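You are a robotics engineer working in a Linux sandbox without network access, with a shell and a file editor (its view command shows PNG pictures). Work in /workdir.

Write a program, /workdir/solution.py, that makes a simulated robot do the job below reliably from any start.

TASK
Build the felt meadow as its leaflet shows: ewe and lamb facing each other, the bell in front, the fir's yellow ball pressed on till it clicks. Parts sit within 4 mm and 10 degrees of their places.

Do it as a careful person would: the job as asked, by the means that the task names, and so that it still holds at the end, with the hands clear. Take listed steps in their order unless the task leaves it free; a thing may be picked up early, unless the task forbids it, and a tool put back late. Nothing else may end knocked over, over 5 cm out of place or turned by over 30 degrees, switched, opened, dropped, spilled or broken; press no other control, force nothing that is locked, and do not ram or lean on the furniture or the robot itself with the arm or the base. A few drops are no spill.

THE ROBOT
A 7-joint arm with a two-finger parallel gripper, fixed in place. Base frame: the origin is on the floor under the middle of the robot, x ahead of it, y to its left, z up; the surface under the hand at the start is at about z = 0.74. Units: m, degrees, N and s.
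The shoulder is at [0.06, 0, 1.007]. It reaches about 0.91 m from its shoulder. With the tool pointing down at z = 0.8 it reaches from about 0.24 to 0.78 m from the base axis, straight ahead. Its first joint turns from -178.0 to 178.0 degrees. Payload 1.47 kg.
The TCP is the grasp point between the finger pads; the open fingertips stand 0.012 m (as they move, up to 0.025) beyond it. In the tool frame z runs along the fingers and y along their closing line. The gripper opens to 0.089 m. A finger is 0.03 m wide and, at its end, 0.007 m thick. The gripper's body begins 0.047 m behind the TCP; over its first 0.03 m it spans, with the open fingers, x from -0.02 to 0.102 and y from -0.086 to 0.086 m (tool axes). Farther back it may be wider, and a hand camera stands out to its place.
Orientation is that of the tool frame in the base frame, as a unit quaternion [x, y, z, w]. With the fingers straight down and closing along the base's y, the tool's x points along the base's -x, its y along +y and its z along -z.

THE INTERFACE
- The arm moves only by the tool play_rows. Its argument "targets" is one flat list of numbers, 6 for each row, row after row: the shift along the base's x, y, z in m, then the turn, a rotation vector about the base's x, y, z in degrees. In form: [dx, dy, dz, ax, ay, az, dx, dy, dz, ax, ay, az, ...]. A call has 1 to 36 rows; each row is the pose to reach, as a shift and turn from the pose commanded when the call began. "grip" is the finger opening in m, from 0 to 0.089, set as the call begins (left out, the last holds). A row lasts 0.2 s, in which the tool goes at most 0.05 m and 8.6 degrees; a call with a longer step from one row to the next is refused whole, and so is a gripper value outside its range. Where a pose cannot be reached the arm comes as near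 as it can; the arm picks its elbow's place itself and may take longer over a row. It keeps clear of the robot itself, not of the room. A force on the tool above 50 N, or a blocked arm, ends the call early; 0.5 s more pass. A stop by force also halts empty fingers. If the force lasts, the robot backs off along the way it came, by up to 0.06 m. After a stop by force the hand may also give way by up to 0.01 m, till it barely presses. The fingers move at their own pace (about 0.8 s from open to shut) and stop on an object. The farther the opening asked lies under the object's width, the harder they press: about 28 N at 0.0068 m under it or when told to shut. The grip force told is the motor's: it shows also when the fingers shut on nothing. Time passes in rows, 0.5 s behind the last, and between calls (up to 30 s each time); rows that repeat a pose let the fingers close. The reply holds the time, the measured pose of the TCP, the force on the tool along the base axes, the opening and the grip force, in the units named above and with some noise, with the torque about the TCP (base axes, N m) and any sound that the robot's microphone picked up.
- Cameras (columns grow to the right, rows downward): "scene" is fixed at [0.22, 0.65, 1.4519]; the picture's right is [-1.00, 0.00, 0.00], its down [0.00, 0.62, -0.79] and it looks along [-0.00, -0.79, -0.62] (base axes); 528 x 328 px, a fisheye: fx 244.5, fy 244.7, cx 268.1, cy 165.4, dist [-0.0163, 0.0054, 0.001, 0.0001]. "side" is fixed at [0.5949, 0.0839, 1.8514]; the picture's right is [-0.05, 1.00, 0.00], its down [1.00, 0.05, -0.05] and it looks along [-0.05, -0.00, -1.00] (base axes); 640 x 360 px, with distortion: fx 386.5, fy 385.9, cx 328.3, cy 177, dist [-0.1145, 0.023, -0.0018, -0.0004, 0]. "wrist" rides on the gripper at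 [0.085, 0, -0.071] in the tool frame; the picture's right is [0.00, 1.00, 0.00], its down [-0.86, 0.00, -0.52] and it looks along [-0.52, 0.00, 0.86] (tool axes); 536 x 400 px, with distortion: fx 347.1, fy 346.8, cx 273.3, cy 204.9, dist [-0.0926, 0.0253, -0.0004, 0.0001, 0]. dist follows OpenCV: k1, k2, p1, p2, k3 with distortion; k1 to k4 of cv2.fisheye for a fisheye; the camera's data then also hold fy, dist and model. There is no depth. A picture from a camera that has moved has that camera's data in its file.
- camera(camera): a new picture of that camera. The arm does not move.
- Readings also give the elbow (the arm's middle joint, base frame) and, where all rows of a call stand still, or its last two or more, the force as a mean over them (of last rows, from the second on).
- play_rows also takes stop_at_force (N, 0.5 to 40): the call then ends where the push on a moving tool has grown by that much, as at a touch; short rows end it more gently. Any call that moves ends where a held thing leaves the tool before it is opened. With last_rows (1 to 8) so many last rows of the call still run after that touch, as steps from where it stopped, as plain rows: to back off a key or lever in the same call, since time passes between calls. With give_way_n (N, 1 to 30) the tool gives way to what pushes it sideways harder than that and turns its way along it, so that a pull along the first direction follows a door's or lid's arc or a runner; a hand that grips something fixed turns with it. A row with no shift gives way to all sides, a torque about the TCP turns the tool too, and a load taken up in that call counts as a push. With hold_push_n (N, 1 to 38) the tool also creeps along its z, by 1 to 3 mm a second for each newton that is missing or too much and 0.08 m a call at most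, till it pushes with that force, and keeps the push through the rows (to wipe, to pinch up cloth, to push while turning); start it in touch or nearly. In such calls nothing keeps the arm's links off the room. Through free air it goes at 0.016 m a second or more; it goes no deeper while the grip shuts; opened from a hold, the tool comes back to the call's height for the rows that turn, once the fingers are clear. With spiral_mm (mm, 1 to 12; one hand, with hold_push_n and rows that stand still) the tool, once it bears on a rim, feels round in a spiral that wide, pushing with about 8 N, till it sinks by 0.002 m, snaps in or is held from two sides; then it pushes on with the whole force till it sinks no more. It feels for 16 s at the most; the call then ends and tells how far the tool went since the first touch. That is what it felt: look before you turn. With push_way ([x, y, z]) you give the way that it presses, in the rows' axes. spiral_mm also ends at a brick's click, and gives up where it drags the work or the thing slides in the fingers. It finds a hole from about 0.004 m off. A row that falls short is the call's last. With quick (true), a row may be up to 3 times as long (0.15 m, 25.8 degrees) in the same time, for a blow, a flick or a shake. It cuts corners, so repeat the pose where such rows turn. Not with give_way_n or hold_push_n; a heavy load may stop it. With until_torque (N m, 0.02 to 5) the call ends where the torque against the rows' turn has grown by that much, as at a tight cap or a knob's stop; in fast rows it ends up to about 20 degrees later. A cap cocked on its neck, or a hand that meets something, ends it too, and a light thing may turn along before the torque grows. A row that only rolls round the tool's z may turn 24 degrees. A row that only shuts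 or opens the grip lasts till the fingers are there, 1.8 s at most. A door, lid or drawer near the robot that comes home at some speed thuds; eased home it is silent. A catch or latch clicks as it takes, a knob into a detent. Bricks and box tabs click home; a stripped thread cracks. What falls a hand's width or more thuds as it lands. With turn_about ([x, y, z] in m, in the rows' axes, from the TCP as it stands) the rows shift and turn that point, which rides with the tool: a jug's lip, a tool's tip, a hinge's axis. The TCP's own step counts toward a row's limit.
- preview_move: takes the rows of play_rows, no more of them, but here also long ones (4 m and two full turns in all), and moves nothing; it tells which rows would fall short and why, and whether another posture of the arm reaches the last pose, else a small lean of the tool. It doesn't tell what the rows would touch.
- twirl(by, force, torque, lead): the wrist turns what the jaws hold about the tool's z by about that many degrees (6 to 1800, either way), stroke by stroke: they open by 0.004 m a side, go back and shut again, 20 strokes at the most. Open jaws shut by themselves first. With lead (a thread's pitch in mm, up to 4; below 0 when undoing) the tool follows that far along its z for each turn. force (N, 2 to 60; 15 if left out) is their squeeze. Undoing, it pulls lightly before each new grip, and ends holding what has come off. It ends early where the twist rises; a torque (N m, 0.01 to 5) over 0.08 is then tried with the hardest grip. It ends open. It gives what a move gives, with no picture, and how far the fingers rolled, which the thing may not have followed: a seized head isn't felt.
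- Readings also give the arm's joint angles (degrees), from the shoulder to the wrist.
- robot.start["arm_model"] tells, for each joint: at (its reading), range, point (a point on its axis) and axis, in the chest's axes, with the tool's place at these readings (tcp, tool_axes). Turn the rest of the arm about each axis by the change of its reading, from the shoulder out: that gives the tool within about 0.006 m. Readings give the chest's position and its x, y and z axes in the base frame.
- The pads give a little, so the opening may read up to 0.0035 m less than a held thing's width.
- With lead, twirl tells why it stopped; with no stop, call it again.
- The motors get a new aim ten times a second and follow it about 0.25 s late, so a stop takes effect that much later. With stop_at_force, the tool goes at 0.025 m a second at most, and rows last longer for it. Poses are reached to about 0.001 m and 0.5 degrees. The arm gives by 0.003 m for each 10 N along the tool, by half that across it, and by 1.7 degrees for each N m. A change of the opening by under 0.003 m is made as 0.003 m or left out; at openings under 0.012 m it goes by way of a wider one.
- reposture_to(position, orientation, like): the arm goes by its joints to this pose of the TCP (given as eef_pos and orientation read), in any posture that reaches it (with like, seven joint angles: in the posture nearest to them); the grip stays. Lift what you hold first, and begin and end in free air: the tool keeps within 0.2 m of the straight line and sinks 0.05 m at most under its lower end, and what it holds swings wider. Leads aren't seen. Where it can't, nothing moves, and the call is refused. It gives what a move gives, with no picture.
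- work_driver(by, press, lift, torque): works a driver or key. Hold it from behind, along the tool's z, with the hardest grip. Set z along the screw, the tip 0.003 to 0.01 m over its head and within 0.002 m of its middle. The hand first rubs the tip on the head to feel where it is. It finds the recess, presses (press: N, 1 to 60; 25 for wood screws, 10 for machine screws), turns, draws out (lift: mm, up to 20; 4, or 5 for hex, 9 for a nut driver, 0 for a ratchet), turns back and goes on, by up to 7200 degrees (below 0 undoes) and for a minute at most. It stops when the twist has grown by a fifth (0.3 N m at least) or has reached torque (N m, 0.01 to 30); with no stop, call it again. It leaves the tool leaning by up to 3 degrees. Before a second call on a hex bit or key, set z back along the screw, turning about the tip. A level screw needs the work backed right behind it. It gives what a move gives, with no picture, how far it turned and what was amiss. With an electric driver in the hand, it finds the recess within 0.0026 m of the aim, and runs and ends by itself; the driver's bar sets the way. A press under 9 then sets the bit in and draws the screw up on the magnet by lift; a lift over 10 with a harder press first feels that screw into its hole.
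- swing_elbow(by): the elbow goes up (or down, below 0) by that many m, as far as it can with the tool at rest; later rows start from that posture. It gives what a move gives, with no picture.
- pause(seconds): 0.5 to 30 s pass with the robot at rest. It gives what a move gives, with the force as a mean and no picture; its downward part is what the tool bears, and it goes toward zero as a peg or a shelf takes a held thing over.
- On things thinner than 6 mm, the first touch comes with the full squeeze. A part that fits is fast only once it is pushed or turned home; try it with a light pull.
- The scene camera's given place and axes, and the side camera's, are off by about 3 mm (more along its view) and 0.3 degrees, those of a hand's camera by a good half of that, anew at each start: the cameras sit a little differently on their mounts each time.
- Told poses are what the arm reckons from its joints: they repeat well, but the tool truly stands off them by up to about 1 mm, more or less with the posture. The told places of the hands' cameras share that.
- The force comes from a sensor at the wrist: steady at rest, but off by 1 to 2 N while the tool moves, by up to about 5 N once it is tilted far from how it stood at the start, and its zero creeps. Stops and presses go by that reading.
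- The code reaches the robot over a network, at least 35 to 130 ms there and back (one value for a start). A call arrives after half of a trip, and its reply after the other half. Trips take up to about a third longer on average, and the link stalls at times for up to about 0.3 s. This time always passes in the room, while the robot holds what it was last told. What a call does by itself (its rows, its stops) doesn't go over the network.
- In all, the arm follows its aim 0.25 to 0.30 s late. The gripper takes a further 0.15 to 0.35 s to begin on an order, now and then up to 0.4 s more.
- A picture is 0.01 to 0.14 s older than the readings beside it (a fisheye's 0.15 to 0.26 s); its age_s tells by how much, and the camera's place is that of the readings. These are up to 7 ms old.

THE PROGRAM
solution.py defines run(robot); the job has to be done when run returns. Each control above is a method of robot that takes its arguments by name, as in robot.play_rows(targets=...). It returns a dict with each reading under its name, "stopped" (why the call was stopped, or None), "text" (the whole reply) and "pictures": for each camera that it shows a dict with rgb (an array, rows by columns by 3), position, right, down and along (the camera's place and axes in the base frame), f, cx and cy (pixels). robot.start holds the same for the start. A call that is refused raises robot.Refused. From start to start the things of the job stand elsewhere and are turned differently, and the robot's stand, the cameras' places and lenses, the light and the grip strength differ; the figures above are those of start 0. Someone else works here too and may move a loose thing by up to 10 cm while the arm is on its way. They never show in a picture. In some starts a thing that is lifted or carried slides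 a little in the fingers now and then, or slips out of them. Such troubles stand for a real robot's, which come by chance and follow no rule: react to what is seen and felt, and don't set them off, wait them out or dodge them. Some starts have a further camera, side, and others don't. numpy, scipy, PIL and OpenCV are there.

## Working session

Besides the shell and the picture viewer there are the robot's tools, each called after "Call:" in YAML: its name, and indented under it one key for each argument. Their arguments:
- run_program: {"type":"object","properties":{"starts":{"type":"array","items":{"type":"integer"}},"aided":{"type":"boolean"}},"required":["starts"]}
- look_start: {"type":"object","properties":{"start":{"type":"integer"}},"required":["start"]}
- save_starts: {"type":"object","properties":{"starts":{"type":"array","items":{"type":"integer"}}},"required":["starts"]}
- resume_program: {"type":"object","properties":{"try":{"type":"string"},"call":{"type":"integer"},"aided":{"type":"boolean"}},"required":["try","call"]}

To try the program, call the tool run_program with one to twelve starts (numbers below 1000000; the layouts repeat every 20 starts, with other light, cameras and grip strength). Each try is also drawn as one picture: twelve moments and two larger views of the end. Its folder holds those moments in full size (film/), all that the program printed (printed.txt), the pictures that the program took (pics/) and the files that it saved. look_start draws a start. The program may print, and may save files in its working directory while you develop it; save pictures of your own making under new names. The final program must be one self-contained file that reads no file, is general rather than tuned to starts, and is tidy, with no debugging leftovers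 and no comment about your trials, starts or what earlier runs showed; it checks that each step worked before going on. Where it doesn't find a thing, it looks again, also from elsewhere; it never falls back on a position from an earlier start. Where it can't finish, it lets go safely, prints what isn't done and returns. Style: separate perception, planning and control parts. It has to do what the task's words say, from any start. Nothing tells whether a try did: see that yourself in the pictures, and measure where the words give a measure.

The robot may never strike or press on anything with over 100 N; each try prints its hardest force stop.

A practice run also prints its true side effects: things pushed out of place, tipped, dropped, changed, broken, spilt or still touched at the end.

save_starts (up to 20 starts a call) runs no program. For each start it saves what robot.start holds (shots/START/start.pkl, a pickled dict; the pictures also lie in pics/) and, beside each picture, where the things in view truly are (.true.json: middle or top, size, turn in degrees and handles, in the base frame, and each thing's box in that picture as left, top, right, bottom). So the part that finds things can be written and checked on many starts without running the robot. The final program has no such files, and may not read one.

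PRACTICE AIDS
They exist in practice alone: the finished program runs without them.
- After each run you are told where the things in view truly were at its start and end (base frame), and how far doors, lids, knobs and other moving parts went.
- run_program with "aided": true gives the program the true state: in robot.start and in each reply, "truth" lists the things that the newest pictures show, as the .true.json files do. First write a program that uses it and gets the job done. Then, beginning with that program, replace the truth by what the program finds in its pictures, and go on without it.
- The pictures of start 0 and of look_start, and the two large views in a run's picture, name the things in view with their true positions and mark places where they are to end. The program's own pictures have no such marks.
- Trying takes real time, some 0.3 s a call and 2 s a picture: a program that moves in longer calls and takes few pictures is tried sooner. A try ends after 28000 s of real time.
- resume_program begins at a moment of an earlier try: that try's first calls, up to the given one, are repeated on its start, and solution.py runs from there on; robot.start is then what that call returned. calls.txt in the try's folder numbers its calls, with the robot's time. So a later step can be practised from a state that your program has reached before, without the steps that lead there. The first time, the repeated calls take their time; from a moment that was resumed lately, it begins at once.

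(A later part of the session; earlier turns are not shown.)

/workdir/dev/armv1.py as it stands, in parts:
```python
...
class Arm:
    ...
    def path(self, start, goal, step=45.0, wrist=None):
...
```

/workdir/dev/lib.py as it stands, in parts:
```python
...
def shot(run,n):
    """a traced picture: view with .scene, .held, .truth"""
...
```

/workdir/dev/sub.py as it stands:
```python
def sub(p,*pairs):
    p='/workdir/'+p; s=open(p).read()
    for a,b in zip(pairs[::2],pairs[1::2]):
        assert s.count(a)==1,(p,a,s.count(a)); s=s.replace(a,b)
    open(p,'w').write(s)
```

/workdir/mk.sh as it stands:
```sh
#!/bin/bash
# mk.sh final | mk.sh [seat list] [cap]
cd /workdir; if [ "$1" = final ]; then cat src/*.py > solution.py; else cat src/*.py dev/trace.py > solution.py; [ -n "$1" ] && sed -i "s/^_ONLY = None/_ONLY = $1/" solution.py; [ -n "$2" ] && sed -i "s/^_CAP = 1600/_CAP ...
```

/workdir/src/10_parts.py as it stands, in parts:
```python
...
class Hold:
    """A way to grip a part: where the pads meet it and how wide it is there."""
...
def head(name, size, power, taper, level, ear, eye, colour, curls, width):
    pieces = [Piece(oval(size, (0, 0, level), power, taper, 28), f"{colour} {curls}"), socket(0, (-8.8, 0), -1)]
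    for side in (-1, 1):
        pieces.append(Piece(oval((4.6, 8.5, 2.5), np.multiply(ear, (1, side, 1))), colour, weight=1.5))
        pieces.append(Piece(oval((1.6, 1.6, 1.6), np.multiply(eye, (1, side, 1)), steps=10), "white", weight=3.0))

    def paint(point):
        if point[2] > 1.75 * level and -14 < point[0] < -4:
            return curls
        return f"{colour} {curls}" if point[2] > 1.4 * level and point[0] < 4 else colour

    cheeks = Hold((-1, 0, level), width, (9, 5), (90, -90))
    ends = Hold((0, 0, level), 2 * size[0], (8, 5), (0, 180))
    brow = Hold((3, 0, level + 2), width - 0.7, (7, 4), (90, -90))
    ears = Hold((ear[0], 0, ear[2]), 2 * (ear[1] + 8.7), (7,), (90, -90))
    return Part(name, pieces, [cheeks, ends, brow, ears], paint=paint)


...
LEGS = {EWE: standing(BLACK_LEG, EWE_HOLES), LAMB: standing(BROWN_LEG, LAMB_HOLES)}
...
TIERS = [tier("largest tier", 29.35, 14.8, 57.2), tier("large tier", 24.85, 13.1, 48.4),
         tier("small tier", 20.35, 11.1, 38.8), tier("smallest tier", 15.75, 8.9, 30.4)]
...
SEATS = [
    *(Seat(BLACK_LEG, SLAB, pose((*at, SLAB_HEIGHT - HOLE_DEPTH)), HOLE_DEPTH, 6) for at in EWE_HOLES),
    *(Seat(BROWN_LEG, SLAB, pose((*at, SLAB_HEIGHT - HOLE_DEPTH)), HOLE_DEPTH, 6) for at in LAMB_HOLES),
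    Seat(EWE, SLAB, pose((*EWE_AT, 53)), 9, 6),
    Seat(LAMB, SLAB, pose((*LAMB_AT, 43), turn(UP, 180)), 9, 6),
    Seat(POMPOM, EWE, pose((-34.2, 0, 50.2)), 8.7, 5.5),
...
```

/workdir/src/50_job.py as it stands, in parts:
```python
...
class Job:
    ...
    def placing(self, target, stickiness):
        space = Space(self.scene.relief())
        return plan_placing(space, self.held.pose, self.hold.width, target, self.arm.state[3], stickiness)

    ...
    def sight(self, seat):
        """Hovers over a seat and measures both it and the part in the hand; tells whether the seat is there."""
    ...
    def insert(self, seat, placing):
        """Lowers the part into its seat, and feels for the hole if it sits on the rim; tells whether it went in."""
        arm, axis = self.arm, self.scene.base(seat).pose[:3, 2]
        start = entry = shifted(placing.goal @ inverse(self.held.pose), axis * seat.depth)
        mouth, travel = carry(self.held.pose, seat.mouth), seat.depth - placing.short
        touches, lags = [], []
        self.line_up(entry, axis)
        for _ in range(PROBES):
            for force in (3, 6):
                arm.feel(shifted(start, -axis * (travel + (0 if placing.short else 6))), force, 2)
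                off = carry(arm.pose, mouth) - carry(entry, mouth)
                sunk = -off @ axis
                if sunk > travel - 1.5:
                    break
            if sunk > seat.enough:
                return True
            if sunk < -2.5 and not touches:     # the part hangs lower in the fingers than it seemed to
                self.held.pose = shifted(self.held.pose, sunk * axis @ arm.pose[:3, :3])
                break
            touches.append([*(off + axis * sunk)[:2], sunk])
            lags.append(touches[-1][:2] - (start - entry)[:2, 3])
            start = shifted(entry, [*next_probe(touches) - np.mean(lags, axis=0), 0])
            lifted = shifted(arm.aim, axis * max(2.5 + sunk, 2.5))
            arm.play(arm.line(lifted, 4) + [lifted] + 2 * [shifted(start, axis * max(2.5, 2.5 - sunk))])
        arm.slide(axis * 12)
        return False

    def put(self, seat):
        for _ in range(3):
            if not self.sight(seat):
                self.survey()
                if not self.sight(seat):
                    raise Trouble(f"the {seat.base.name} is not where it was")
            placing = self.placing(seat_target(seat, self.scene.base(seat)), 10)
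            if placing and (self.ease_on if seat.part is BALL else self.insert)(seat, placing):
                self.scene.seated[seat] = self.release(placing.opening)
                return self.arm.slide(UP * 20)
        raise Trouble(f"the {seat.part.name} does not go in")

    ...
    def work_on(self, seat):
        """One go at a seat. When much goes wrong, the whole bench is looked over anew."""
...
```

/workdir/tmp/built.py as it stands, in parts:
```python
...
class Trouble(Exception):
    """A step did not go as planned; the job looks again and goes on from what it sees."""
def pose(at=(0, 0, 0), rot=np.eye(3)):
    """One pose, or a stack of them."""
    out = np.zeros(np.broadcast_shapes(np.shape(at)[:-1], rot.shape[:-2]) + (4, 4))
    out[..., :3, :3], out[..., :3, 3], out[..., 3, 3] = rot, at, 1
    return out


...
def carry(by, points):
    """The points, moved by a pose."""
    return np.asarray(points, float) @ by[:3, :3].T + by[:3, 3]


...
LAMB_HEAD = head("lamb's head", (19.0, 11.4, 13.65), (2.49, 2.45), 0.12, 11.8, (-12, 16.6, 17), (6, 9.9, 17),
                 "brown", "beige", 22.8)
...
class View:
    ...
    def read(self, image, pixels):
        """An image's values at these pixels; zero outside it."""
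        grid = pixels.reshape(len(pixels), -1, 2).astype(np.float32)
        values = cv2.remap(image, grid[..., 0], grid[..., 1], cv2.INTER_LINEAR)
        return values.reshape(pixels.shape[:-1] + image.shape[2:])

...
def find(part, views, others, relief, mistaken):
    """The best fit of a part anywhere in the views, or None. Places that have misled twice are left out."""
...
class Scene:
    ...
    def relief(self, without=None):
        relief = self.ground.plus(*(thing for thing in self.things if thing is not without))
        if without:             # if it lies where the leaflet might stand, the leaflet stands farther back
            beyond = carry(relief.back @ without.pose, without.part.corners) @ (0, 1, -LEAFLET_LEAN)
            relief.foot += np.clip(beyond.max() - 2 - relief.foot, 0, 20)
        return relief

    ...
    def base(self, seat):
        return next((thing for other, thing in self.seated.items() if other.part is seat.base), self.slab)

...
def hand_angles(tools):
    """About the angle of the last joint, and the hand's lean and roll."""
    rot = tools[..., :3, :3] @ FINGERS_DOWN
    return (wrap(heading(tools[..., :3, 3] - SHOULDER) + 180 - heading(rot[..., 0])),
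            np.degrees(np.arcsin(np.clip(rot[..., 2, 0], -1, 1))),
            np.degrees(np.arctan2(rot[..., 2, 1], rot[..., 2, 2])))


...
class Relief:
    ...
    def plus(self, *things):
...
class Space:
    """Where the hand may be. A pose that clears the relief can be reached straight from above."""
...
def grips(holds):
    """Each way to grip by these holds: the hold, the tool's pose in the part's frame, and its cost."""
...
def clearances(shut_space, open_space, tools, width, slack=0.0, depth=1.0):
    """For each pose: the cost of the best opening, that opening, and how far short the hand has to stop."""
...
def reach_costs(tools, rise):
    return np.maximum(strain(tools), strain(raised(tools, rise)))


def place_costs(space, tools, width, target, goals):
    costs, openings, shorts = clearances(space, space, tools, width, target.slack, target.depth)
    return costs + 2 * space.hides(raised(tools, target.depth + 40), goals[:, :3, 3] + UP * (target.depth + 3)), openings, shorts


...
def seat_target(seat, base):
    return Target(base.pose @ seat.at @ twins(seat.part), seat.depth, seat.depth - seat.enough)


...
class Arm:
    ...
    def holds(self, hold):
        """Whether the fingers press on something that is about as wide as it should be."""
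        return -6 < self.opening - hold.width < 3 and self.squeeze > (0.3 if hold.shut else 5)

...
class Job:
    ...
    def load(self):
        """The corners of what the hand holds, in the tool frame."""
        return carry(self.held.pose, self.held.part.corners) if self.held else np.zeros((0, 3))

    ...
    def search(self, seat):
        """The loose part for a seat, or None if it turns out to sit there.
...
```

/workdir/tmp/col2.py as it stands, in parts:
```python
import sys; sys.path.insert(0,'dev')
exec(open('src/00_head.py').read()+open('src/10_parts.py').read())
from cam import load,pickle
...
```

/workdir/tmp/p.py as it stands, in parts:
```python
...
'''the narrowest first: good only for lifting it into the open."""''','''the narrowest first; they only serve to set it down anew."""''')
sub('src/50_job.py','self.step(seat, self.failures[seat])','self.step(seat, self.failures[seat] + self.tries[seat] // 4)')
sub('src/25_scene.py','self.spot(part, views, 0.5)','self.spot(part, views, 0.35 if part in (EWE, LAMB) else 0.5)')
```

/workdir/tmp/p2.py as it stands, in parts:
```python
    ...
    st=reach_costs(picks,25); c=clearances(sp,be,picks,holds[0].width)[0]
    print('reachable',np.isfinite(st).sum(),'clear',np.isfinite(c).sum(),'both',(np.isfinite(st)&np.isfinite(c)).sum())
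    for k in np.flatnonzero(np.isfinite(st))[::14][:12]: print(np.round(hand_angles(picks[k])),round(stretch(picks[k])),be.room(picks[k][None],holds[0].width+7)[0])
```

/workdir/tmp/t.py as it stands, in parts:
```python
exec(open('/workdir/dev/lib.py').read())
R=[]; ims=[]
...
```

```bash
cd /workdir && python - <<'E'
import re,glob,collections
D=collections.defaultdict(collections.Counter)
for f in sorted(glob.glob('runs/05[89]_*/log.txt')):
    if '225' in f: continue
    for l in open(f):
        m=re.search(r'TAKE (.*?) h(-?\d) at\[\s*(\S+)\s+(\S+)\s+(\S+?)\s*\]',l)
        if m: D[m.group(1)][(int(m.group(2)),abs(round(float(m.group(3)))),round(float(m.group(5))))]+=1
for k,v in D.items(): print(k,dict(sorted(v.items())))
E
grep -h "TAKE" runs/05[89]_*/log.txt | grep -E "at\[ ?-?(11|8)\." | grep -v leg | cut -c1-120
```

```text
black leg {(0, 0, 14): 80}
brown leg {(0, 0, 17): 40, (0, 4, 17): 42}
ewe's body {(0, 0, 9): 21}
lamb's body {(0, 0, 13): 23, (0, 0, 17): 1}
tail pompom {(0, 0, 20): 19, (0, 4, 20): 2, (0, 4, 24): 1}
collar {(0, 0, 20): 20}
ewe's head {(0, 12, 16): 20, (1, 4, 15): 3, (3, 0, 15): 2}
lamb's head {(0, 12, 16): 19, (0, 12, 20): 1, (1, 0, 16): 2}
trunk {(0, 0, 7): 19}
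largest tier {(0, 0, 17): 9, (0, 0, 19): 8, (0, 4, 17): 1, (0, 4, 19): 1}
large tier {(0, 0, 19): 12, (0, 0, 20): 1, (0, 4, 19): 2, (0, 4, 20): 2, (0, 8, 20): 3, (0, 12, 19): 1}
small tier {(0, 0, 20): 9, (0, 4, 20): 8, (0, 8, 20): 1, (0, 8, 22): 4, (0, 12, 20): 7, (0, 12, 22): 1}
smallest tier {(0, 0, 21): 17, (0, 4, 21): 1, (0, 8, 22): 1}
yellow ball {(0, 0, 19): 19, (0, 0, 21): 1}
[552s c352] TAKE ewe's head h0 at[-11.5   0.   15.8] ang[-46.9   0.    0. ] w26.9 gf28.1 
[589s c373] TAKE lamb's head h0 at[-11.5   0.   15.9] ang[-72.2  -0.   -0. ] w22.7 gf27.8 
[741s c460] TAKE small tier h0 at[11.5  0.  20. ] ang[-128.2   33.9    8. ] w38.4 gf27.7 
[525s c313] TAKE ewe's head h0 at[11.5  0.  15.8] ang[-50.1  -0.   -0. ] w26.8 gf28.1 
[568s c337] TAKE lamb's head h0 at[-11.5   0.   15.9] ang[-75.6   0.    0. ] w22.9 gf27.5 
[518s c315] TAKE ewe's head h0 at[-11.5   0.   15.8] ang[-69.3   0.    0. ] w26.4 gf27.0 
[568s c347] TAKE lamb's head h0 at[-11.5   0.   15.9] ang[-56.8   0.    0. ] w22.8 gf26.8 
[689s c422] TAKE large tier h0 at[-11.5   0.   18.8] ang[ 12.8 -22.5  -0. ] w48.4 gf26.8 
[741s c447] TAKE small tier h0 at[-11.5   0.   20. ] ang[ -7.5 -45.   -0. ] w39.6 gf26.1 
[782s c470] TAKE smallest tier h0 at[-8.   0.  22.1] ang[-46.6  -7.5  -0. ] w30.8 gf27.4 
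[530s c320] TAKE ewe's head h0 at[11.5  0.  15.8] ang[-58.3  -0.    0. ] w26.7 gf28.2 
[566s c341] TAKE lamb's head h0 at[11.5  0.  15.9] ang[20.2 -0.   0. ] w22.7 gf27.7 
[753s c457] TAKE small tier h0 at[-8.   0.  21.5] ang[-12.9 -30.   -0. ] w39.3 gf28.1 
[543s c332] TAKE ewe's head h0 at[11.5  0.  15.8] ang[-30.5  -0.    0. ] w27.0 gf27.8 
[581s c353] TAKE lamb's head h0 at[11.5  0.  15.9] ang[-51.5  -0.    0. ] w22.8 gf28.0 
[663s c413] TAKE ewe's head h0 at[11.5  0.  15.8] ang[60.2 -0.  -0. ] w26.8 gf23.4 
[701s c435] TAKE lamb's head h0 at[11.5  0.  15.9] ang[-71.9  -0.    0. ] w22.9 gf24.0 
[859s c525] TAKE small tier h0 at[-8.   0.  21.5] ang[ 32.9 -44.4 -17.1] w39.5 gf23.6 park25/1
[482s c299] TAKE ewe's head h0 at[11.5  0.  15.8] ang[-72.6  -0.    0. ] w26.9 gf27.5 
[634s c389] TAKE large tier h0 at[-8.   0.  20.3] ang[  5. -30.   0.] w47.7 gf26.9 
[680s c414] TAKE small tier h0 at[-11.5   0.   20. ] ang[  4.6 -37.5   0. ] w39.0 gf28.5 
[526s c329] TAKE ewe's head h0 at[11.5  0.  15.8] ang[-58.6  -0.    0. ] w26.8 gf27.8 
[561s c351] TAKE lamb's head h0 at[11.5  0.  15.9] ang[20.1 -0.   0. ] w22.9 gf27.8 
[746s c465] TAKE small tier h0 at[-8.   0.  21.5] ang[ -1.2 -30.   -0. ] w38.5 gf28.1 
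[486s c303] TAKE ewe's head h0 at[11.5  0.  15.8] ang[60.3 -0.  -0. ] w26.8 gf25.9 
[542s c335] TAKE lamb's head h0 at[11.5  0.  15.9] ang[-93.9  -0.    0. ] w22.7 gf25.8 
[708s c429] TAKE small tier h0 at[-8.   0.  21.5] ang[ 36.7 -43.9 -17.3] w40.0 gf25.4 park25/1
[675s c402] TAKE ewe's head h0 at[-11.5   0.   15.8] ang[-43.6   0.   -0. ] w26.8 gf28.4 
[718s c427] TAKE lamb's head h0 at[-11.5   0.   15.9] ang[-59.1   0.    0. ] w22.9 gf28.2 
[898s c529] TAKE small tier h0 at[-11.5   0.   21.5] ang[ 24.  -43.5 -19.8] w38.7 gf27.3 park0/24
[1346s c799] TAKE small tier h0 at[-8.  0. 20.] ang[58.3  0.   0. ] w39.2 gf27.7 
[542s c331] TAKE ewe's head h0 at[11.5  0.  15.8] ang[42.7 -0.   0. ] w26.8 gf27.5 
[582s c353] TAKE lamb's head h0 at[-11.5   0.   15.9] ang[ 63.6 -15.7  18.1] w22.8 gf27.9 park0/24
[611s c369] TAKE lamb's head h0 at[-11.5   0.   15.9] ang[53.  0.  0.] w22.8 gf27.4 
[775s c459] TAKE small tier h0 at[-11.5   0.   20. ] ang[-14.7 -37.5  -0. ] w38.9 gf27.9 
[469s c298] TAKE ewe's head h0 at[11.5  0.  15.8] ang[60.1 -0.  -0. ] w26.9 gf28.6 
[512s c325] TAKE lamb's head h0 at[11.5  0.  15.9] ang[-71.7  -0.   -0. ] w22.7 gf27.3 
[545s c333] TAKE ewe's head h0 at[-11.5   0.   15.8] ang[-61.7   0.    0. ] w26.9 gf25.8 
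[588s c358] TAKE lamb's head h0 at[-11.5   0.   15.9] ang[-72.1   0.   -0. ] w22.8 gf26.2 
[760s c455] TAKE small tier h0 at[11.5  0.  20. ] ang[-128.6   34.4    7.9] w38.4 gf25.7 
[556s c345] TAKE ewe's head h0 at[11.5  0.  15.8] ang[-29.8  -1.5   0.4] w26.8 gf28.2 
[597s c369] TAKE lamb's head h0 at[11.5  0.  15.9] ang[-51.6  -0.    0. ] w22.8 gf27.6 
[524s c328] TAKE ewe's head h0 at[-11.5   0.   15.8] ang[-33.9   0.    0. ] w26.7 gf27.5 
[563s c350] TAKE lamb's head h0 at[11.5  0.  15.9] ang[-55.2  -0.   -0. ] w22.8 gf28.2 
[725s c443] TAKE small tier h0 at[-8.  0. 20.] ang[ 51.5 -18.6   0.9] w40.0 gf27.8 park0/24
[528s c334] TAKE ewe's head h0 at[-11.5   0.   15.8] ang[-43.3   0.    0. ] w26.7 gf28.2 
[570s c358] TAKE lamb's head h0 at[-11.5   0.   15.9] ang[-58.9   0.    0. ] w22.8 gf27.4 
[691s c426] TAKE large tier h0 at[-8.   0.  20.3] ang[ 18.  -22.5  -0. ] w48.0 gf27.3 
[746s c449] TAKE small tier h0 at[-11.5   0.   21.5] ang[ 25.  -43.8 -19.7] w38.7 gf27.5 park0/24
[507s c309] TAKE ewe's head h0 at[-11.5   0.   15.8] ang[88.4  0.   0. ] w26.8 gf27.4 
[545s c331] TAKE lamb's head h0 at[11.5  0.  19.9] ang[-37.1   2.    0.2] w22.9 gf27.5 park0/24
[573s c347] TAKE lamb's head h0 at[11.5  0.  15.9] ang[-40.7  -0.    0. ] w22.9 gf28.3 
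[741s c445] TAKE small tier h0 at[11.5  0.  20. ] ang[-127.8   23.5    0. ] w40.0 gf27.9 park0/24
[508s c318] TAKE ewe's head h0 at[11.5  0.  15.8] ang[-72.6  -0.   -0. ] w26.7 gf24.1 
[657s c410] TAKE large tier h0 at[-8.   0.  20.3] ang[  1.1 -30.    0. ] w48.5 gf23.7 
[700s c433] TAKE small tier h0 at[-11.5   0.   20. ] ang[ -8.2 -37.5  -0. ] w39.9 gf23.6 
[540s c332] TAKE ewe's head h0 at[-11.5   0.   15.8] ang[50.7  0.   0. ] w26.7 gf24.9 
[578s c353] TAKE lamb's head h0 at[11.5  0.  15.9] ang[13.6 -0.  -0. ] w22.9 gf24.9 
[487s c306] TAKE ewe's head h0 at[11.5  0.  15.8] ang[-50.2  -0.    0. ] w26.9 gf27.9 
[525s c328] TAKE lamb's head h0 at[-11.5   0.   15.9] ang[-75.5   0.    0. ] w22.7 gf27.7 
[537s c326] TAKE ewe's head h0 at[11.5  0.  15.8] ang[-26.3  -0.    0. ] w26.7 gf27.5 
[574s c348] TAKE lamb's head h0 at[-11.5   0.   15.9] ang[-83.3   0.   -0. ] w22.7 gf28.4 
```

```bash
cd /workdir && cat > tmp/t2.py <<'E'
import re,glob,pickle,numpy as np,os
np.set_printoptions(precision=0,suppress=True)
for f in sorted(glob.glob('runs/0[2-5]*/log.txt')):
    L=open(f).read().split('\n'); part=None
    for i,l in enumerate(L):
        m=re.search(r'TAKE (.*?) h(-?\d) at(\[.*?\])',l)
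        if m: part=m.group(1); how=m.group(2)+m.group(3)
        if 'STOP' in l and 'left the tool' in l and "'travel'" in l and part and 'slide' not in l:
            p=np.array(re.search(r'on?e? \[(.*?)\]',l).group(1).split(),float)
            nxt=[re.search(r'v(\d+) update '+part+' True',x) for x in L[i:i+40]]; nxt=[x for x in nxt if x]
            out=None
            if nxt:
                fn=os.path.dirname(f)+f'/v{int(nxt[0].group(1)):03d}.pkl'
                if os.path.exists(fn):
                    r=pickle.load(open(fn,'rb')); out=[q[:3,3]-p for n,q in r['things'] if n==part]; out=min(out,key=np.linalg.norm)
            print(f[5:17],part,how,p,out,[x[x.find('HEARD'):] for x in L[i-1:i+5] if 'HEARD' in x], re.search(r'row (\d+)',l).group(1))
E
python tmp/t2.py; ls runs | wc -l; ls runs | cut -c1-3 | uniq | tr '\n' ' '
```

```text
033_start101 lamb's head 0[11.5  0.  15.9] [380. 302. 875.] [ -29.   10. -126.] [] 13
033_start113 yellow ball 0[ 4.   0.  21.4] [721. 188. 888.] [  62.  -56. -120.] [] 5
033_start113 yellow ball 0[ 4.   0.  21.4] [676. 231. 907.] [ 105.   -4. -139.] ['HEARD : thud'] 7
033_start118 lamb's body 0[ 0.   0.  12.8] [566. -40. 861.] [  -5.  -46. -112.] [] 6
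033_start118 lamb's body 0[ 0.   0.  12.8] [548. -20. 861.] [   2.  -47. -112.] [] 5
038_start128 lamb's body 0[ 0.   0.  12.8] [482. 142. 863.] [  9. -53. -86.] [] 9
042_start211 ewe's head 0[-11.5   0.   19.8] [270. 446. 916.] [ -22.   28. -140.] ['HEARD : thud'] 8
052_start221 largest tier 0[ 0.   0.  18.8] [667. 145. 922.] [  56.  -61. -164.] [] 5
052_start228 lamb's body 0[ 0.   0.  16.8] [475. 154. 866.] [ 28. -50. -94.] [] 4
058_start422 tail pompom 0[ 0.   0.  20.2] [328. 459. 796.] [  1.   1. -47.] [] 1
058_start461 small tier 0[ 0.  0. 20.] [654. 155. 930.] [  42.  -92. -178.] ['HEARD : thud'] 7
058_start461 yellow ball 0[ 0.   0.  18.6] [685. 125. 909.] [  86. -110. -160.] [] 6
059_start225 brown leg 0[ 0.   0.  16.8] [543. 263. 859.] [ -25.  -32. -110.] [] 6
059_start225 tail pompom 0[ 0.   0.  20.2] [474. 436. 897.] [  -7.  102. -148.] [] 5
059_start225 small tier 0[-4.  0. 20.] [666.  -3. 802.] [-51.  54. -32.] [] 17
059_start601 lamb's head 0[11.5  0.  15.9] [355. 316. 870.] None ['HEARD : thud, thud', 'HEARD : thud'] 11
059_start605 brown leg 0[-4.   0.  16.8] [577.  93. 823.] [ -2.  -1. -70.] [] 1
059_start610 brown leg 0[ 0.   0.  16.8] [436. 228. 858.] [ -23.  -29. -108.] [] 6
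148
002 003 004 005 006 007 008 009 010 011 012 013 014 015 016 018 019 020 021 022 023 024 025 026 027 028 029 030 031 032 033 034 035 036 037 038 039 040 041 042 043 044 045 046 047 048 049 050 051 052 058 059 060 061 062 063 
```

```bash
cd /workdir && python - <<'E'
exec(open('dev/sub.py').read())
sub('src/10_parts.py',
"""    cheeks = Hold((-1, 0, level), width, (9, 5), (90, -90))
    ends = Hold((0, 0, level), 2 * size[0], (8, 5), (0, 180))
""","""    ends = Hold((0, 0, level), 2 * size[0], (8, 5), (0, 180))
    cheeks = Hold((-1, 0, level), width, (9, 5), (90, -90))     # only the pads' edges get past the ears
""",
"[cheeks, ends, brow, ears]","[ends, cheeks, brow, ears]")
sub('src/50_job.py',
"""        mouth, travel = carry(self.held.pose, seat.mouth), seat.depth - placing.short
""","""        short = max(placing.short, 2 * (seat.part in TIERS))       # a tier slides home by itself
        mouth, travel = carry(self.held.pose, seat.mouth), seat.depth - short
""",
"(travel + (0 if placing.short else 6))","(travel + (0 if short else 6))",
"""                if not self.sight(seat):
                    raise Trouble(f"the {seat.base.name} is not where it was")
""","""                if not self.sight(seat):
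                    bearer = LEGS.get(seat.part, seat.base).name
                    self.done -= {other for other in SEATS if other.part.name == bearer}
                    raise Trouble(f"the {bearer} is not where it was")
""")
E
cat > tmp/c.py <<'E'
for _ in range(4):
    if SEATS[13] in job.done: break
    job.work_on(SEATS[13])
E
python dev/resume.py 059_start601 57 tmp/c.py 4000
```

```text
picture call 313
```

Call:
resume_program:
  try: "059_start601"
  call: 313
  aided: true

```text
start 601: the program ran to its end; ended at 732 s after 80 calls; force stops 0; side effects: fm lamb head on the floor; picture: runs/064_start601/film.png
truly, at the start (base frame, m): meadow slab middle [0.566, 0.241, 0.761], turned -45.0 degrees; black leg middle [0.346, 0.248, 0.779], turned -45.0 degrees; black leg middle [0.377, 0.217, 0.779], turned -45.0 degrees; black leg middle [0.408, 0.186, 0.779], turned -45.0 degrees; black leg middle [0.439, 0.155, 0.779], turned -45.0 degrees; ewe body middle [0.448, 0.471, 0.785], turned 22.0 degrees; ewe head middle [0.351, 0.511, 0.763], turned -179.0 degrees; bell collar middle [0.4, 0.386, 0.76], turned -35.0 degrees; tail pompom middle [0.324, 0.277, 0.757], turned 149.0 degrees; brown leg middle [0.48, 0.114, 0.774], turned -45.0 degrees; brown leg middle [0.511, 0.083, 0.774], turned -45.0 degrees; brown leg middle [0.542, 0.052, 0.774], turned -45.0 degrees; brown leg middle [0.573, 0.021, 0.774], turned -45.0 degrees; lamb body middle [0.665, -0.127, 0.775], turned -68.0 degrees; lamb head middle [0.235, 0.386, 0.761], turned -44.0 degrees; fir trunk middle [0.672, 0.021, 0.816], turned -45.0 degrees
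truly, at the end (base frame, m): meadow slab middle [0.566, 0.241, 0.761], turned -45.0 degrees; black leg middle [0.49, 0.325, 0.785], turned -60.0 degrees; black leg middle [0.509, 0.344, 0.785], turned -30.0 degrees; ewe body middle [0.516, 0.319, 0.838], turned -45.0 degrees; ewe head middle [0.541, 0.293, 0.877], turned -45.0 degrees; bell collar middle [0.539, 0.296, 0.859], turned -46.0 degrees; tail pompom middle [0.493, 0.343, 0.86], turned 156.0 degrees; brown leg middle [0.557, 0.207, 0.78], turned -31.0 degrees; lamb body middle [0.564, 0.186, 0.818], turned 135.0 degrees; lamb head middle [0.56, 0.227, 0.012], turned -179.0 degrees; fir trunk middle [0.672, 0.021, 0.816], turned -45.0 degrees; largest fir tier middle [0.781, 0.018, 0.759], turned -45.0 degrees; large fir tier middle [0.494, 0.028, 0.759], turned -52.0 degrees; small fir tier middle [0.909, 0.068, 0.758], turned 35.0 degrees; smallest fir tier middle [0.705, 0.113, 0.759], turned 46.0 degrees; felt top ball middle [0.74, -0.022, 0.758], turned 91.0 degrees
Trouble with the lamb's head: stopped in row 11: the held thing left the tool; the commanded pose is now the measured one
Trouble with the lamb's head: the lamb's head is not where it was
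Trouble with the lamb's head: the lamb's head is not where it was
Trouble with the lamb's head: the lamb's head is not where it was
[731s c79] END cpu 162
```

```bash
cd /workdir && cat runs/064_start601/log.txt | cut -c1-220
```

```text
[494s c2]   v1 update lamb's head True d[-0.6 -0.4  0. ] tilt0 m0.98/0.93/0.92 TRUE[ 1.  -0.6 -0.7] tilt0 yaw-0
[500s c5]   v2 update lamb's head True d[ 0.1 -0.2  0.1] tilt0 m0.98/0.93/0.89 m1.00/0.96/0.91 TRUE[ 0.9 -0.4 -0.8] tilt0 yaw-0
[510s c11] TAKE lamb's head h1 at[11.5  0.  15.9] ang[-71.8  -0.    0. ] w22.7 gf27.5 
[512s c12]    STOP stopped in row 11: the held thing left the tool; the commanded pose is now the measured on [355.8 316.  869. ] [-0.5  0.   0.2] ['step', 'put', 'sight', 'travel']
[512s c12]    raise stopped in row 11: the held thing left the tool; the commanded pose is ['sight', 'go', 'travel', 'play']
Trouble with the lamb's head: stopped in row 11: the held thing left the tool; the commanded pose is now the measured one
[513s c13]    HEARD : thud, thud
[582s c30] UNWOUND [ 23. -10.   1. 115.   0.  70.   0.]
[584s c32]    raise the lamb's head is not where it was ['<module>', 'work_on', 'step', 'approach', 'update']
Trouble with the lamb's head: the lamb's head is not where it was
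[595s c35]   v11 update lamb's head False d[-10.5 -10.6 -89.2] tilt81 m0.85/0.53/0.52 TRUE[-125.3  201.6 -783.2] tilt165 yaw-141
[603s c38]    raise the lamb's head is not where it was ['<module>', 'work_on', 'step', 'approach', 'update']
Trouble with the lamb's head: the lamb's head is not where it was
[665s c56]    raise the lamb's head is not where it was ['<module>', 'work_on', 'step', 'approach', 'update']
Trouble with the lamb's head: the lamb's head is not where it was
[690s c73] SURVEYED
[690s c73] stock largest [310  35] t0; large t [ 100 -161] t0; small t [365 161] t26; smalles [190  48] t0; yellow  [309 -23] t0; black l [-113   48] t0; black l [-112   76] t0; black l [-67  48] t0; black l [-67  76] t0
[731s c79]   v31 seated ewe's body ok d[-0.9 -0.3 -0. ] r[ 1.4 -0.7  0.1] m0.69/0.97/0.93 TRUE[-0.4 -0.9  0.2] tilt0 yaw0
[731s c79]   v31 seated lamb's body ok d[-0.6 -0.2  0.1] r[ 0.3 -0.4 -0.2] m0.96/0.93/0.90 TRUE[ 0.1 -1.1  0.1] tilt0 yaw0
[731s c79]   v31 seated tail pompom ok d[ 1.   0.6 -0.5] r[-0.3  0.4  0. ] m1.00/0.97/0.61 TRUE[ 2.1 -0.  -0.1] tilt0
[731s c79]   v31 seated collar NONE d[ 1.  -0.1  1.1] r[-0.3  0.4  2.5] m0.09/0.85/0.90 TRUE[ 2.3 -1.2  0.7] tilt0 yaw-1
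[731s c79]   v31 seated ewe's head ok d[0.4 0.7 1.1] r[-1.   1.1 -0.1] m1.00/0.94/0.80 TRUE[ 0.9 -0.1  0.7] tilt0 yaw0
[731s c79] REVIEWED ['collar', "lamb's head", 'trunk', 'largest tier', 'large tier', 'small tier', 'smallest tier', 'yellow ball']
[731s c79] END cpu 162
```

```bash
cd /workdir && cat > tmp/t1.py <<'E'
exec(open('dev/lib.py').read())
v=shot('059_start601',58); sc=v.scene; seat=SEATS[13]
thing=[t for t in sc.things if t.part is LAMB_HEAD][0]
space=Space(sc.relief(thing)); target=seat_target(seat,sc.base(seat)); beside=Space(space.relief.plus(thing))
for hi in (0,1,3):
    hs,local,own=zip(*grips([LAMB_HEAD.holds[hi]])); local=np.array(local); own=np.array(own)
    picks=thing.pose@local; places=target.goals[0]@local
    ps=reach_costs(picks,25); pl=reach_costs(places,target.depth+15)
    ok=np.isfinite(ps+pl); idx=np.flatnonzero(ok)
    tk=clearances(space,beside,picks[idx],hs[0].width)[0]
    pt,op,sh=place_costs(space,places[idx],hs[0].width,target,np.repeat(target.goals,len(idx),0))
    tot=own[idx]+ps[idx]+pl[idx]+tk+pt
    print('hold',hi,'reachable',len(idx),np.isfinite(ps).sum(),np.isfinite(pl).sum(),'take ok',np.isfinite(tk).sum(),'put ok',np.isfinite(pt).sum())
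    for k in np.argsort(tot)[:3]: print('  ',tot[k].round(1),'own',own[idx[k]].round(1),'ps',ps[idx[k]].round(1),'pl',pl[idx[k]].round(1),'tk',tk[k],'pt',pt[k],sh[k],np.round(hand_angles(picks[idx[k]])),np.round(hand_angles(places[idx[k]])))
    for k in np.flatnonzero((own==0)&(abs(hand_angles(picks)[1])<1)): print('   plain',np.round(hand_angles(picks[k])),np.round(hand_angles(places[k])),ps[k],pl[k])
E
python tmp/t1.py
```

```text
hold 0 reachable 0 238 183 take ok 0 put ok 0
   plain [-160.   -0. -180.] [-21.  -1. 180.] inf inf
   plain [20.  0. -0.] [159.   1.   0.] 0.00102245810423464 inf
   plain [ 20.   0. 180.] [ 159.    1. -180.] inf inf
   plain [-160.   -0.    0.] [-21.  -1.  -0.] inf 0.006091867645265901
hold 1 reachable 476 476 476 take ok 12 put ok 272
   3.9 own 2.1 ps 0.2 pl 0.2 tk 1.5 pt 0.0 0.0 [-72.  -0.  -0.] [70.  0. -1.]
   4.2 own 2.1 ps 0.3 pl 0.3 tk 1.5 pt 0.0 0.0 [-71.   7.  -0.] [69.  8. -1.]
   4.9 own 3.1 ps 0.2 pl 0.2 tk 1.5 pt 0.0 0.0 [-72.  -0.  -0.] [70.  0. -1.]
   plain [ 110.    0. -180.] [-111.   -0. -179.] inf inf
   plain [-70.  -0.  -0.] [69.  0. -1.] 0.1659032422446668 0.16348005053271952
   plain [-70.  -0. 180.] [ 69.   0. 179.] inf inf
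   plain [110.   0.   0.] [-111.   -0.    1.] 0.992634455653619 1.0604509168642753
hold 3 reachable 238 238 238 take ok 132 put ok 185
   0.3 own 0.0 ps 0.2 pl 0.2 tk 0.0 pt 0.0 0.0 [-69.  -0.  -0.] [68.  0. -1.]
   0.5 own 0.2 ps 0.1 pl 0.2 tk 0.0 pt 0.0 0.0 [-68.  -0.  -0.] [67.  0. -1.]
   0.6 own 0.2 ps 0.2 pl 0.2 tk 0.0 pt 0.0 0.0 [-69.  -0.  -0.] [68.  0. -1.]
   plain [ 111.    0. -180.] [-112.   -0. -179.] inf inf
   plain [-69.  -0.  -0.] [68.  0. -1.] 0.15319707546669467 0.1538267361298623
   plain [-69.  -0. 180.] [ 68.   0. 179.] inf inf
   plain [111.   0.   0.] [-112.   -0.    1.] 1.0436603617015332 1.1032171723388202
```

```bash
cd /workdir && for f in runs/0[45]*/log.txt; do grep -H -A5 -E "TAKE (ewe|lamb)'s head h[13] " $f | grep -vE "^--|update|base|UNW" | cut -c6-17,26-190 | head -8; done | head -70; python - <<'E'
exec(open('dev/sub.py').read())
sub('src/10_parts.py',"[ends, cheeks, brow, ears]","[ends, ears, cheeks, brow]")
E
python dev/resume.py 059_start601 57 tmp/c.py 620
```

```text
042_start206:[1141s c628] TAKE ewe's head h1 at[ 0.   0.  18.4] ang[ 16.6 -11.7   0.3] w43.9 gf28.1 park0/24
042_start206-[1149s c632] PARKED
042_start206-[1174s c645] TAKE ewe's head h0 at[11.5  0.  15.8] ang[-72.2  -0.    0. ] w26.9 gf27.7 
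042_start211:[841s c499] TAKE ewe's head h1 at[-8.  -0.  18.4] ang[-127.7  -58.8   -7.5] w43.6 gf27.3 park60/96
042_start211-[850s c503] PARKED
042_start211:[877s c516] TAKE ewe's head h1 at[ 0.   0.  15.4] ang[56.4 33.2  1.2] w43.6 gf27.5 park0/24
042_start211-[885s c520] PARKED
042_start211-[906s c534] TAKE ewe's head h0 at[-11.5   0.   15.8] ang[-35.3   0.   -0. ] w26.4 gf27.7 
042_start211-[911s c536]   v106 held d[ 0.4  0.  -1.7] r[-0.  -1.   0.4] m0.70/0.88/0.45 TRUE[ 0.7 -0.2  1.7] tilt0 yaw0
042_start211:[978s c577] TAKE lamb's head h1 at[-4.  0. 16.] ang[-31.5 -24.   -1.3] w38.0 gf27.5 park0/24
042_start211-[986s c581] PARKED
045_start208:[1253s c654] TAKE ewe's head h1 at[-11.5   0.   18.4] ang[ -4.6 -44.2  -4.8] w43.6 gf28.2 park75/96
045_start208-[1263s c658] PARKED
045_start208-[1283s c670] TAKE ewe's head h0 at[-11.5   0.   15.8] ang[-10.7  -0.   -0. ] w26.8 gf28.1 
045_start208-[1287s c672]   v147 held d[-0.3 -0.1 -1. ] r[-0.  -0.1  0.5] m0.71/0.88/0.50 TRUE[0.4 0.3 0.9] tilt0 yaw1
045_start214:[794s c451] TAKE ewe's head h1 at[ 0.   0.  15.4] ang[ 38.9 -17.6   0.3] w43.7 gf27.9 park0/24
045_start214-[802s c455] PARKED
045_start214-[822s c467] TAKE ewe's head h0 at[-11.5   0.   15.8] ang[-47.2   0.   -0. ] w26.6 gf27.7 
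045_start214-[828s c469]   v90 held d[-0.1 -0.2 -0.5] r[ 0.  -0.1  0.5] m0.71/0.89/0.47 TRUE[0.5 0.3 0.4] tilt0 yaw0
045_start214:[930s c515] TAKE lamb's head h1 at[-11.5   0.   19. ] ang[-17.  -54.2  22. ] w38.1 gf27.9 park60/96
045_start214-[932s c516]    raise the arm falls short ['step', 'park', 'go', 'travel']
045_start214-[934s c517]    raise the arm does not unwind: it found no way there; nothing moved ['park', 'go', 'unwind', 'unwind']
045_start214-Trouble with the lamb's head: the arm does not unwind: it found no way there; nothing moved
045_start219:[1092s c610] TAKE lamb's head h1 at[ 0.  0. 16.] ang[-17.7  -3.4  13.7] w38.1 gf27.4 park0/24
045_start219-[1099s c614] PARKED
045_start219-[1122s c629] TAKE lamb's head h0 at[11.5  0.  15.9] ang[73.4 -0.  -0. ] w22.8 gf27.6 
045_start219-[1124s c630] DROP lamb's head 0 8 [-125.6   13.7  165. ]
045_start219:[1159s c651] TAKE lamb's head h1 at[ 0.  0. 16.] ang[-22.3  21.5   0.8] w38.1 gf27.9 park0/24
045_start219-[1166s c655] PARKED
045_start219-[1185s c667] TAKE lamb's head h0 at[11.5  0.  15.9] ang[71.1 -0.  -0. ] w22.8 gf27.8 
045_start219-[1188s c669]   v122 held d[ 0.  -0.  -0.3] r[-0.1  0.5  0.1] m0.70/0.91/0.88 TRUE[0.7 0.6 0.5] tilt1 yaw-0
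052_start228:[1094s c634] TAKE ewe's head h1 at[-8.   0.  18.4] ang[-35.4  -4.1  -1. ] w43.6 gf27.4 park15/96
052_start228-[1101s c638] PARKED
052_start228-[1120s c650] TAKE ewe's head h0 at[-11.5   0.   15.8] ang[25.7 -0.  -0. ] w26.7 gf28.3 
052_start228-[1124s c652]   v126 held d[-0.2 -0.2 -1. ] r[ 0.  -0.1  0.4] m0.71/0.88/0.44 TRUE[ 0.1 -0.   1. ] tilt1 yaw-0
052_start234:[1040s c554] TAKE ewe's head h1 at[ 0.   0.  15.4] ang[36.5  7.5 -0. ] w43.6 gf22.9 
052_start234-[1042s c556]   v98 held d[-0.2 -0.  -0.5] r[ 0.  -0.4 -0. ] m0.89/0.94/0.64 TRUE[ 0.7 -0.5  0.6] tilt0 yaw-0
052_start234-[1049s c559]   insert True short0.0 T[5.6] ang[-13.6   7.    0.4] F[-0.5  0.3  1. ]
052_start234-[1056s c564]   v99 seated ewe's head ok d[ 1.1 -0.1  0.4] r[ 0.3 -1.1 -1.7] m1.00/0.94/0.69 TRUE[ 0.6  0.1 -0.9] tilt0 yaw-0
052_start234:[1150s c606] TAKE lamb's head h1 at[-11.5   0.   19. ] ang[ 14.9 -58.1  16.3] w38.2 gf22.7 park60/96
052_start234-[1156s c607]    raise the arm falls short ['step', 'park', 'go', 'travel']
052_start234-[1181s c612] PARKED
058_start422:[523s c336] TAKE ewe's head h3 at[ 0.   0.  14.8] ang[-67.9 -27.   -0.2] w54.4 gf27.7 park30/96
058_start422-[531s c340] PARKED
058_start422-[552s c352] TAKE ewe's head h0 at[-11.5   0.   15.8] ang[-46.9   0.    0. ] w26.9 gf28.1 
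058_start422-[557s c354]   v65 held d[-0.1 -0.2 -0.6] r[ 0.  -0.1  0.3] m0.71/0.85/0.41 TRUE[ 1.  -0.3  0.8] tilt1 yaw-0
058_start443:[511s c314] TAKE ewe's head h1 at[ 4.   0.  15.4] ang[ 96.3 -19.1   8.7] w43.7 gf27.1 park0/24
058_start443-[520s c318] PARKED
058_start443-[543s c332] TAKE ewe's head h0 at[11.5  0.  15.8] ang[-30.5  -0.    0. ] w27.0 gf27.8 
058_start443-[548s c334]   v58 held d[-0.4 -0.2 -3.9] r[-1.   1.3  2.3] m0.72/0.91/0.91 TRUE[-1.   0.4  1.4] tilt3 yaw2
058_start467:[519s c321] TAKE lamb's head h1 at[ 0.  0. 16.] ang[9.4 0.  0. ] w38.1 gf27.8 
058_start467-[521s c323]   v59 held d[-0.  -0.1 -0.3] r[-0.1 -0.5  0.4] m0.90/0.86/0.60 TRUE[ 0.5 -0.2  1.2] tilt1 yaw1
058_start467-[527s c326]   insert True short0.0 T[5.8] ang[-14.4  -1.6  -0.2] F[ 0.1 -0.1  0.6]
058_start467-[535s c331]   v60 seated lamb's head ok d[ 0.2 -0.2  0.8] r[-1.   0.2  0.7] m1.00/0.91/0.85 TRUE[-0.1  0.4 -2.1] tilt0 yaw1
059_start602:[506s c313] TAKE ewe's head h3 at[ 0.   0.  14.8] ang[-68.1 -26.7   0.1] w54.4 gf26.0 park30/96
059_start602-[513s c317] PARKED
059_start602-[545s c333] TAKE ewe's head h0 at[-11.5   0.   15.8] ang[-61.7   0.    0. ] w26.9 gf25.8 
059_start603:[525s c326] TAKE ewe's head h1 at[ 4.   0.  15.4] ang[ 96.  -19.5   9.1] w43.6 gf27.8 park0/24
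059_start603-[533s c330] PARKED
059_start603-[556s c345] TAKE ewe's head h0 at[11.5  0.  15.8] ang[-29.8  -1.5   0.4] w26.8 gf28.2 
059_start603-[561s c347]   v59 held d[-0.   0.1  0.1] r[ 0.  -0.4  0. ] m0.79/0.93/0.93 
059_start604:[496s c312] TAKE ewe's head h1 at[ 4.   0.  15.4] ang[128.3 -18.3   0.7] w43.5 gf27.3 park0/24
059_start604-[504s c316] PARKED
059_start604-[524s c328] TAKE ewe's head h0 at[-11.5   0.   15.8] ang[-33.9   0.    0. ] w26.7 gf27.5 
059_start604-[529s c330]   v57 held d[-0.2 -0.2 -0.8] r[ 0.  -0.1  0.4] m0.71/0.88/0.47 
059_start607:[544s c341] TAKE lamb's head h1 at[ 0.  0. 16.] ang[9.3 0.  0. ] w38.0 gf23.3 
059_start607-[546s c343]   v65 held d[-0.1  0.  -0.2] r[-0.1 -0.4 -0.6] m0.87/0.82/0.56 
059_start607-[553s c346]   insert True short0.0 T[5.0] ang[-13.1  -1.   -0.3] F[0.9 0.6 0.7]
059_start607-[560s c351]   v66 seated lamb's head ok d[ 0.6 -0.  -0.2] r[-0.8  0.7 -0.8] m1.00/0.89/0.86 
picture call 313
```

Call:
resume_program:
  try: "059_start601"
  call: 313
  aided: true

```text
start 601: the program ran to its end; ended at 532 s after 24 calls; force stops 0; side effects: none; picture: runs/065_start601/film.png
truly, at the start (base frame, m): meadow slab middle [0.566, 0.241, 0.761], turned -45.0 degrees; black leg middle [0.346, 0.248, 0.779], turned -45.0 degrees; black leg middle [0.377, 0.217, 0.779], turned -45.0 degrees; black leg middle [0.408, 0.186, 0.779], turned -45.0 degrees; black leg middle [0.439, 0.155, 0.779], turned -45.0 degrees; ewe body middle [0.448, 0.471, 0.785], turned 22.0 degrees; ewe head middle [0.351, 0.511, 0.763], turned -179.0 degrees; bell collar middle [0.4, 0.386, 0.76], turned -35.0 degrees; tail pompom middle [0.324, 0.277, 0.757], turned 149.0 degrees; brown leg middle [0.48, 0.114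, 0.774], turned -45.0 degrees; brown leg middle [0.511, 0.083, 0.774], turned -45.0 degrees; brown leg middle [0.542, 0.052, 0.774], turned -45.0 degrees; brown leg middle [0.573, 0.021, 0.774], turned -45.0 degrees; lamb body middle [0.665, -0.127, 0.775], turned -68.0 degrees; lamb head middle [0.235, 0.386, 0.761], turned -44.0 degrees; fir trunk middle [0.672, 0.021, 0.816], turned -45.0 degrees
truly, at the end (base frame, m): meadow slab middle [0.566, 0.241, 0.761], turned -45.0 degrees; black leg middle [0.523, 0.292, 0.785], turned -45.0 degrees; black leg middle [0.542, 0.312, 0.785], turned 0.0 degrees; ewe body middle [0.516, 0.319, 0.838], turned -45.0 degrees; ewe head middle [0.541, 0.293, 0.877], turned -45.0 degrees; bell collar middle [0.539, 0.296, 0.859], turned -46.0 degrees; tail pompom middle [0.493, 0.343, 0.86], turned 156.0 degrees; brown leg middle [0.557, 0.207, 0.78], turned -32.0 degrees; brown leg middle [0.582, 0.182, 0.78], turned -31.0 degrees; lamb body middle [0.564, 0.186, 0.818], turned 135.0 degrees; lamb head middle [0.542, 0.209, 0.844], turned 134.0 degrees; fir trunk middle [0.672, 0.021, 0.816], turned -45.0 degrees; largest fir tier middle [0.781, 0.018, 0.759], turned -45.0 degrees; large fir tier middle [0.494, 0.028, 0.759], turned -52.0 degrees; small fir tier middle [0.909, 0.068, 0.758], turned 35.0 degrees; smallest fir tier middle [0.705, 0.113, 0.759], turned 46.0 degrees
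[532s c24] END cpu 4
```

```bash
cd /workdir && cat runs/065_start601/log.txt | cut -c1-220
```

```text
[494s c2]   v1 update lamb's head True d[-0.5 -0.7  0. ] tilt0 m0.98/0.93/0.92 TRUE[ 0.9 -0.3 -0.7] tilt0 yaw-0
[499s c5]   v2 update lamb's head True d[ 0.2 -0.2  0.1] tilt0 m0.98/0.93/0.89 m1.00/0.95/0.92 TRUE[ 0.7 -0.2 -0.9] tilt0 yaw-0
[510s c12] TAKE lamb's head h1 at[ 0.   0.  15.5] ang[-68.9  -0.   -0. ] w50.8 gf27.9 
[516s c14]   v3 held d[-0.5 -0.1 -0.8] r[ 0.1  0.3 -0.3] m0.98/0.93/0.86 TRUE[0.2 0.1 1.5] tilt2 yaw-1
[516s c14]   v3 base  d[0.5 0.1 0.3] r[-0.9  0.2 -0.1] m0.96/0.95/0.86
[525s c19]   insert True short0.0 T[6.1] ang[67.9 -0.1 -0.4] F[-0.4  0.2  1. ]
[532s c24]   v4 seated lamb's head ok d[0.3 0.3 0.2] r[-1.   0.6 -1.1] m0.97/0.89/0.85 TRUE[ 0.6 -0.3 -1.8] tilt0 yaw-1
[532s c24] END cpu 4
```

```bash
cd /workdir && ./mk.sh "" 4000
```

```text
2328 solution.py
```

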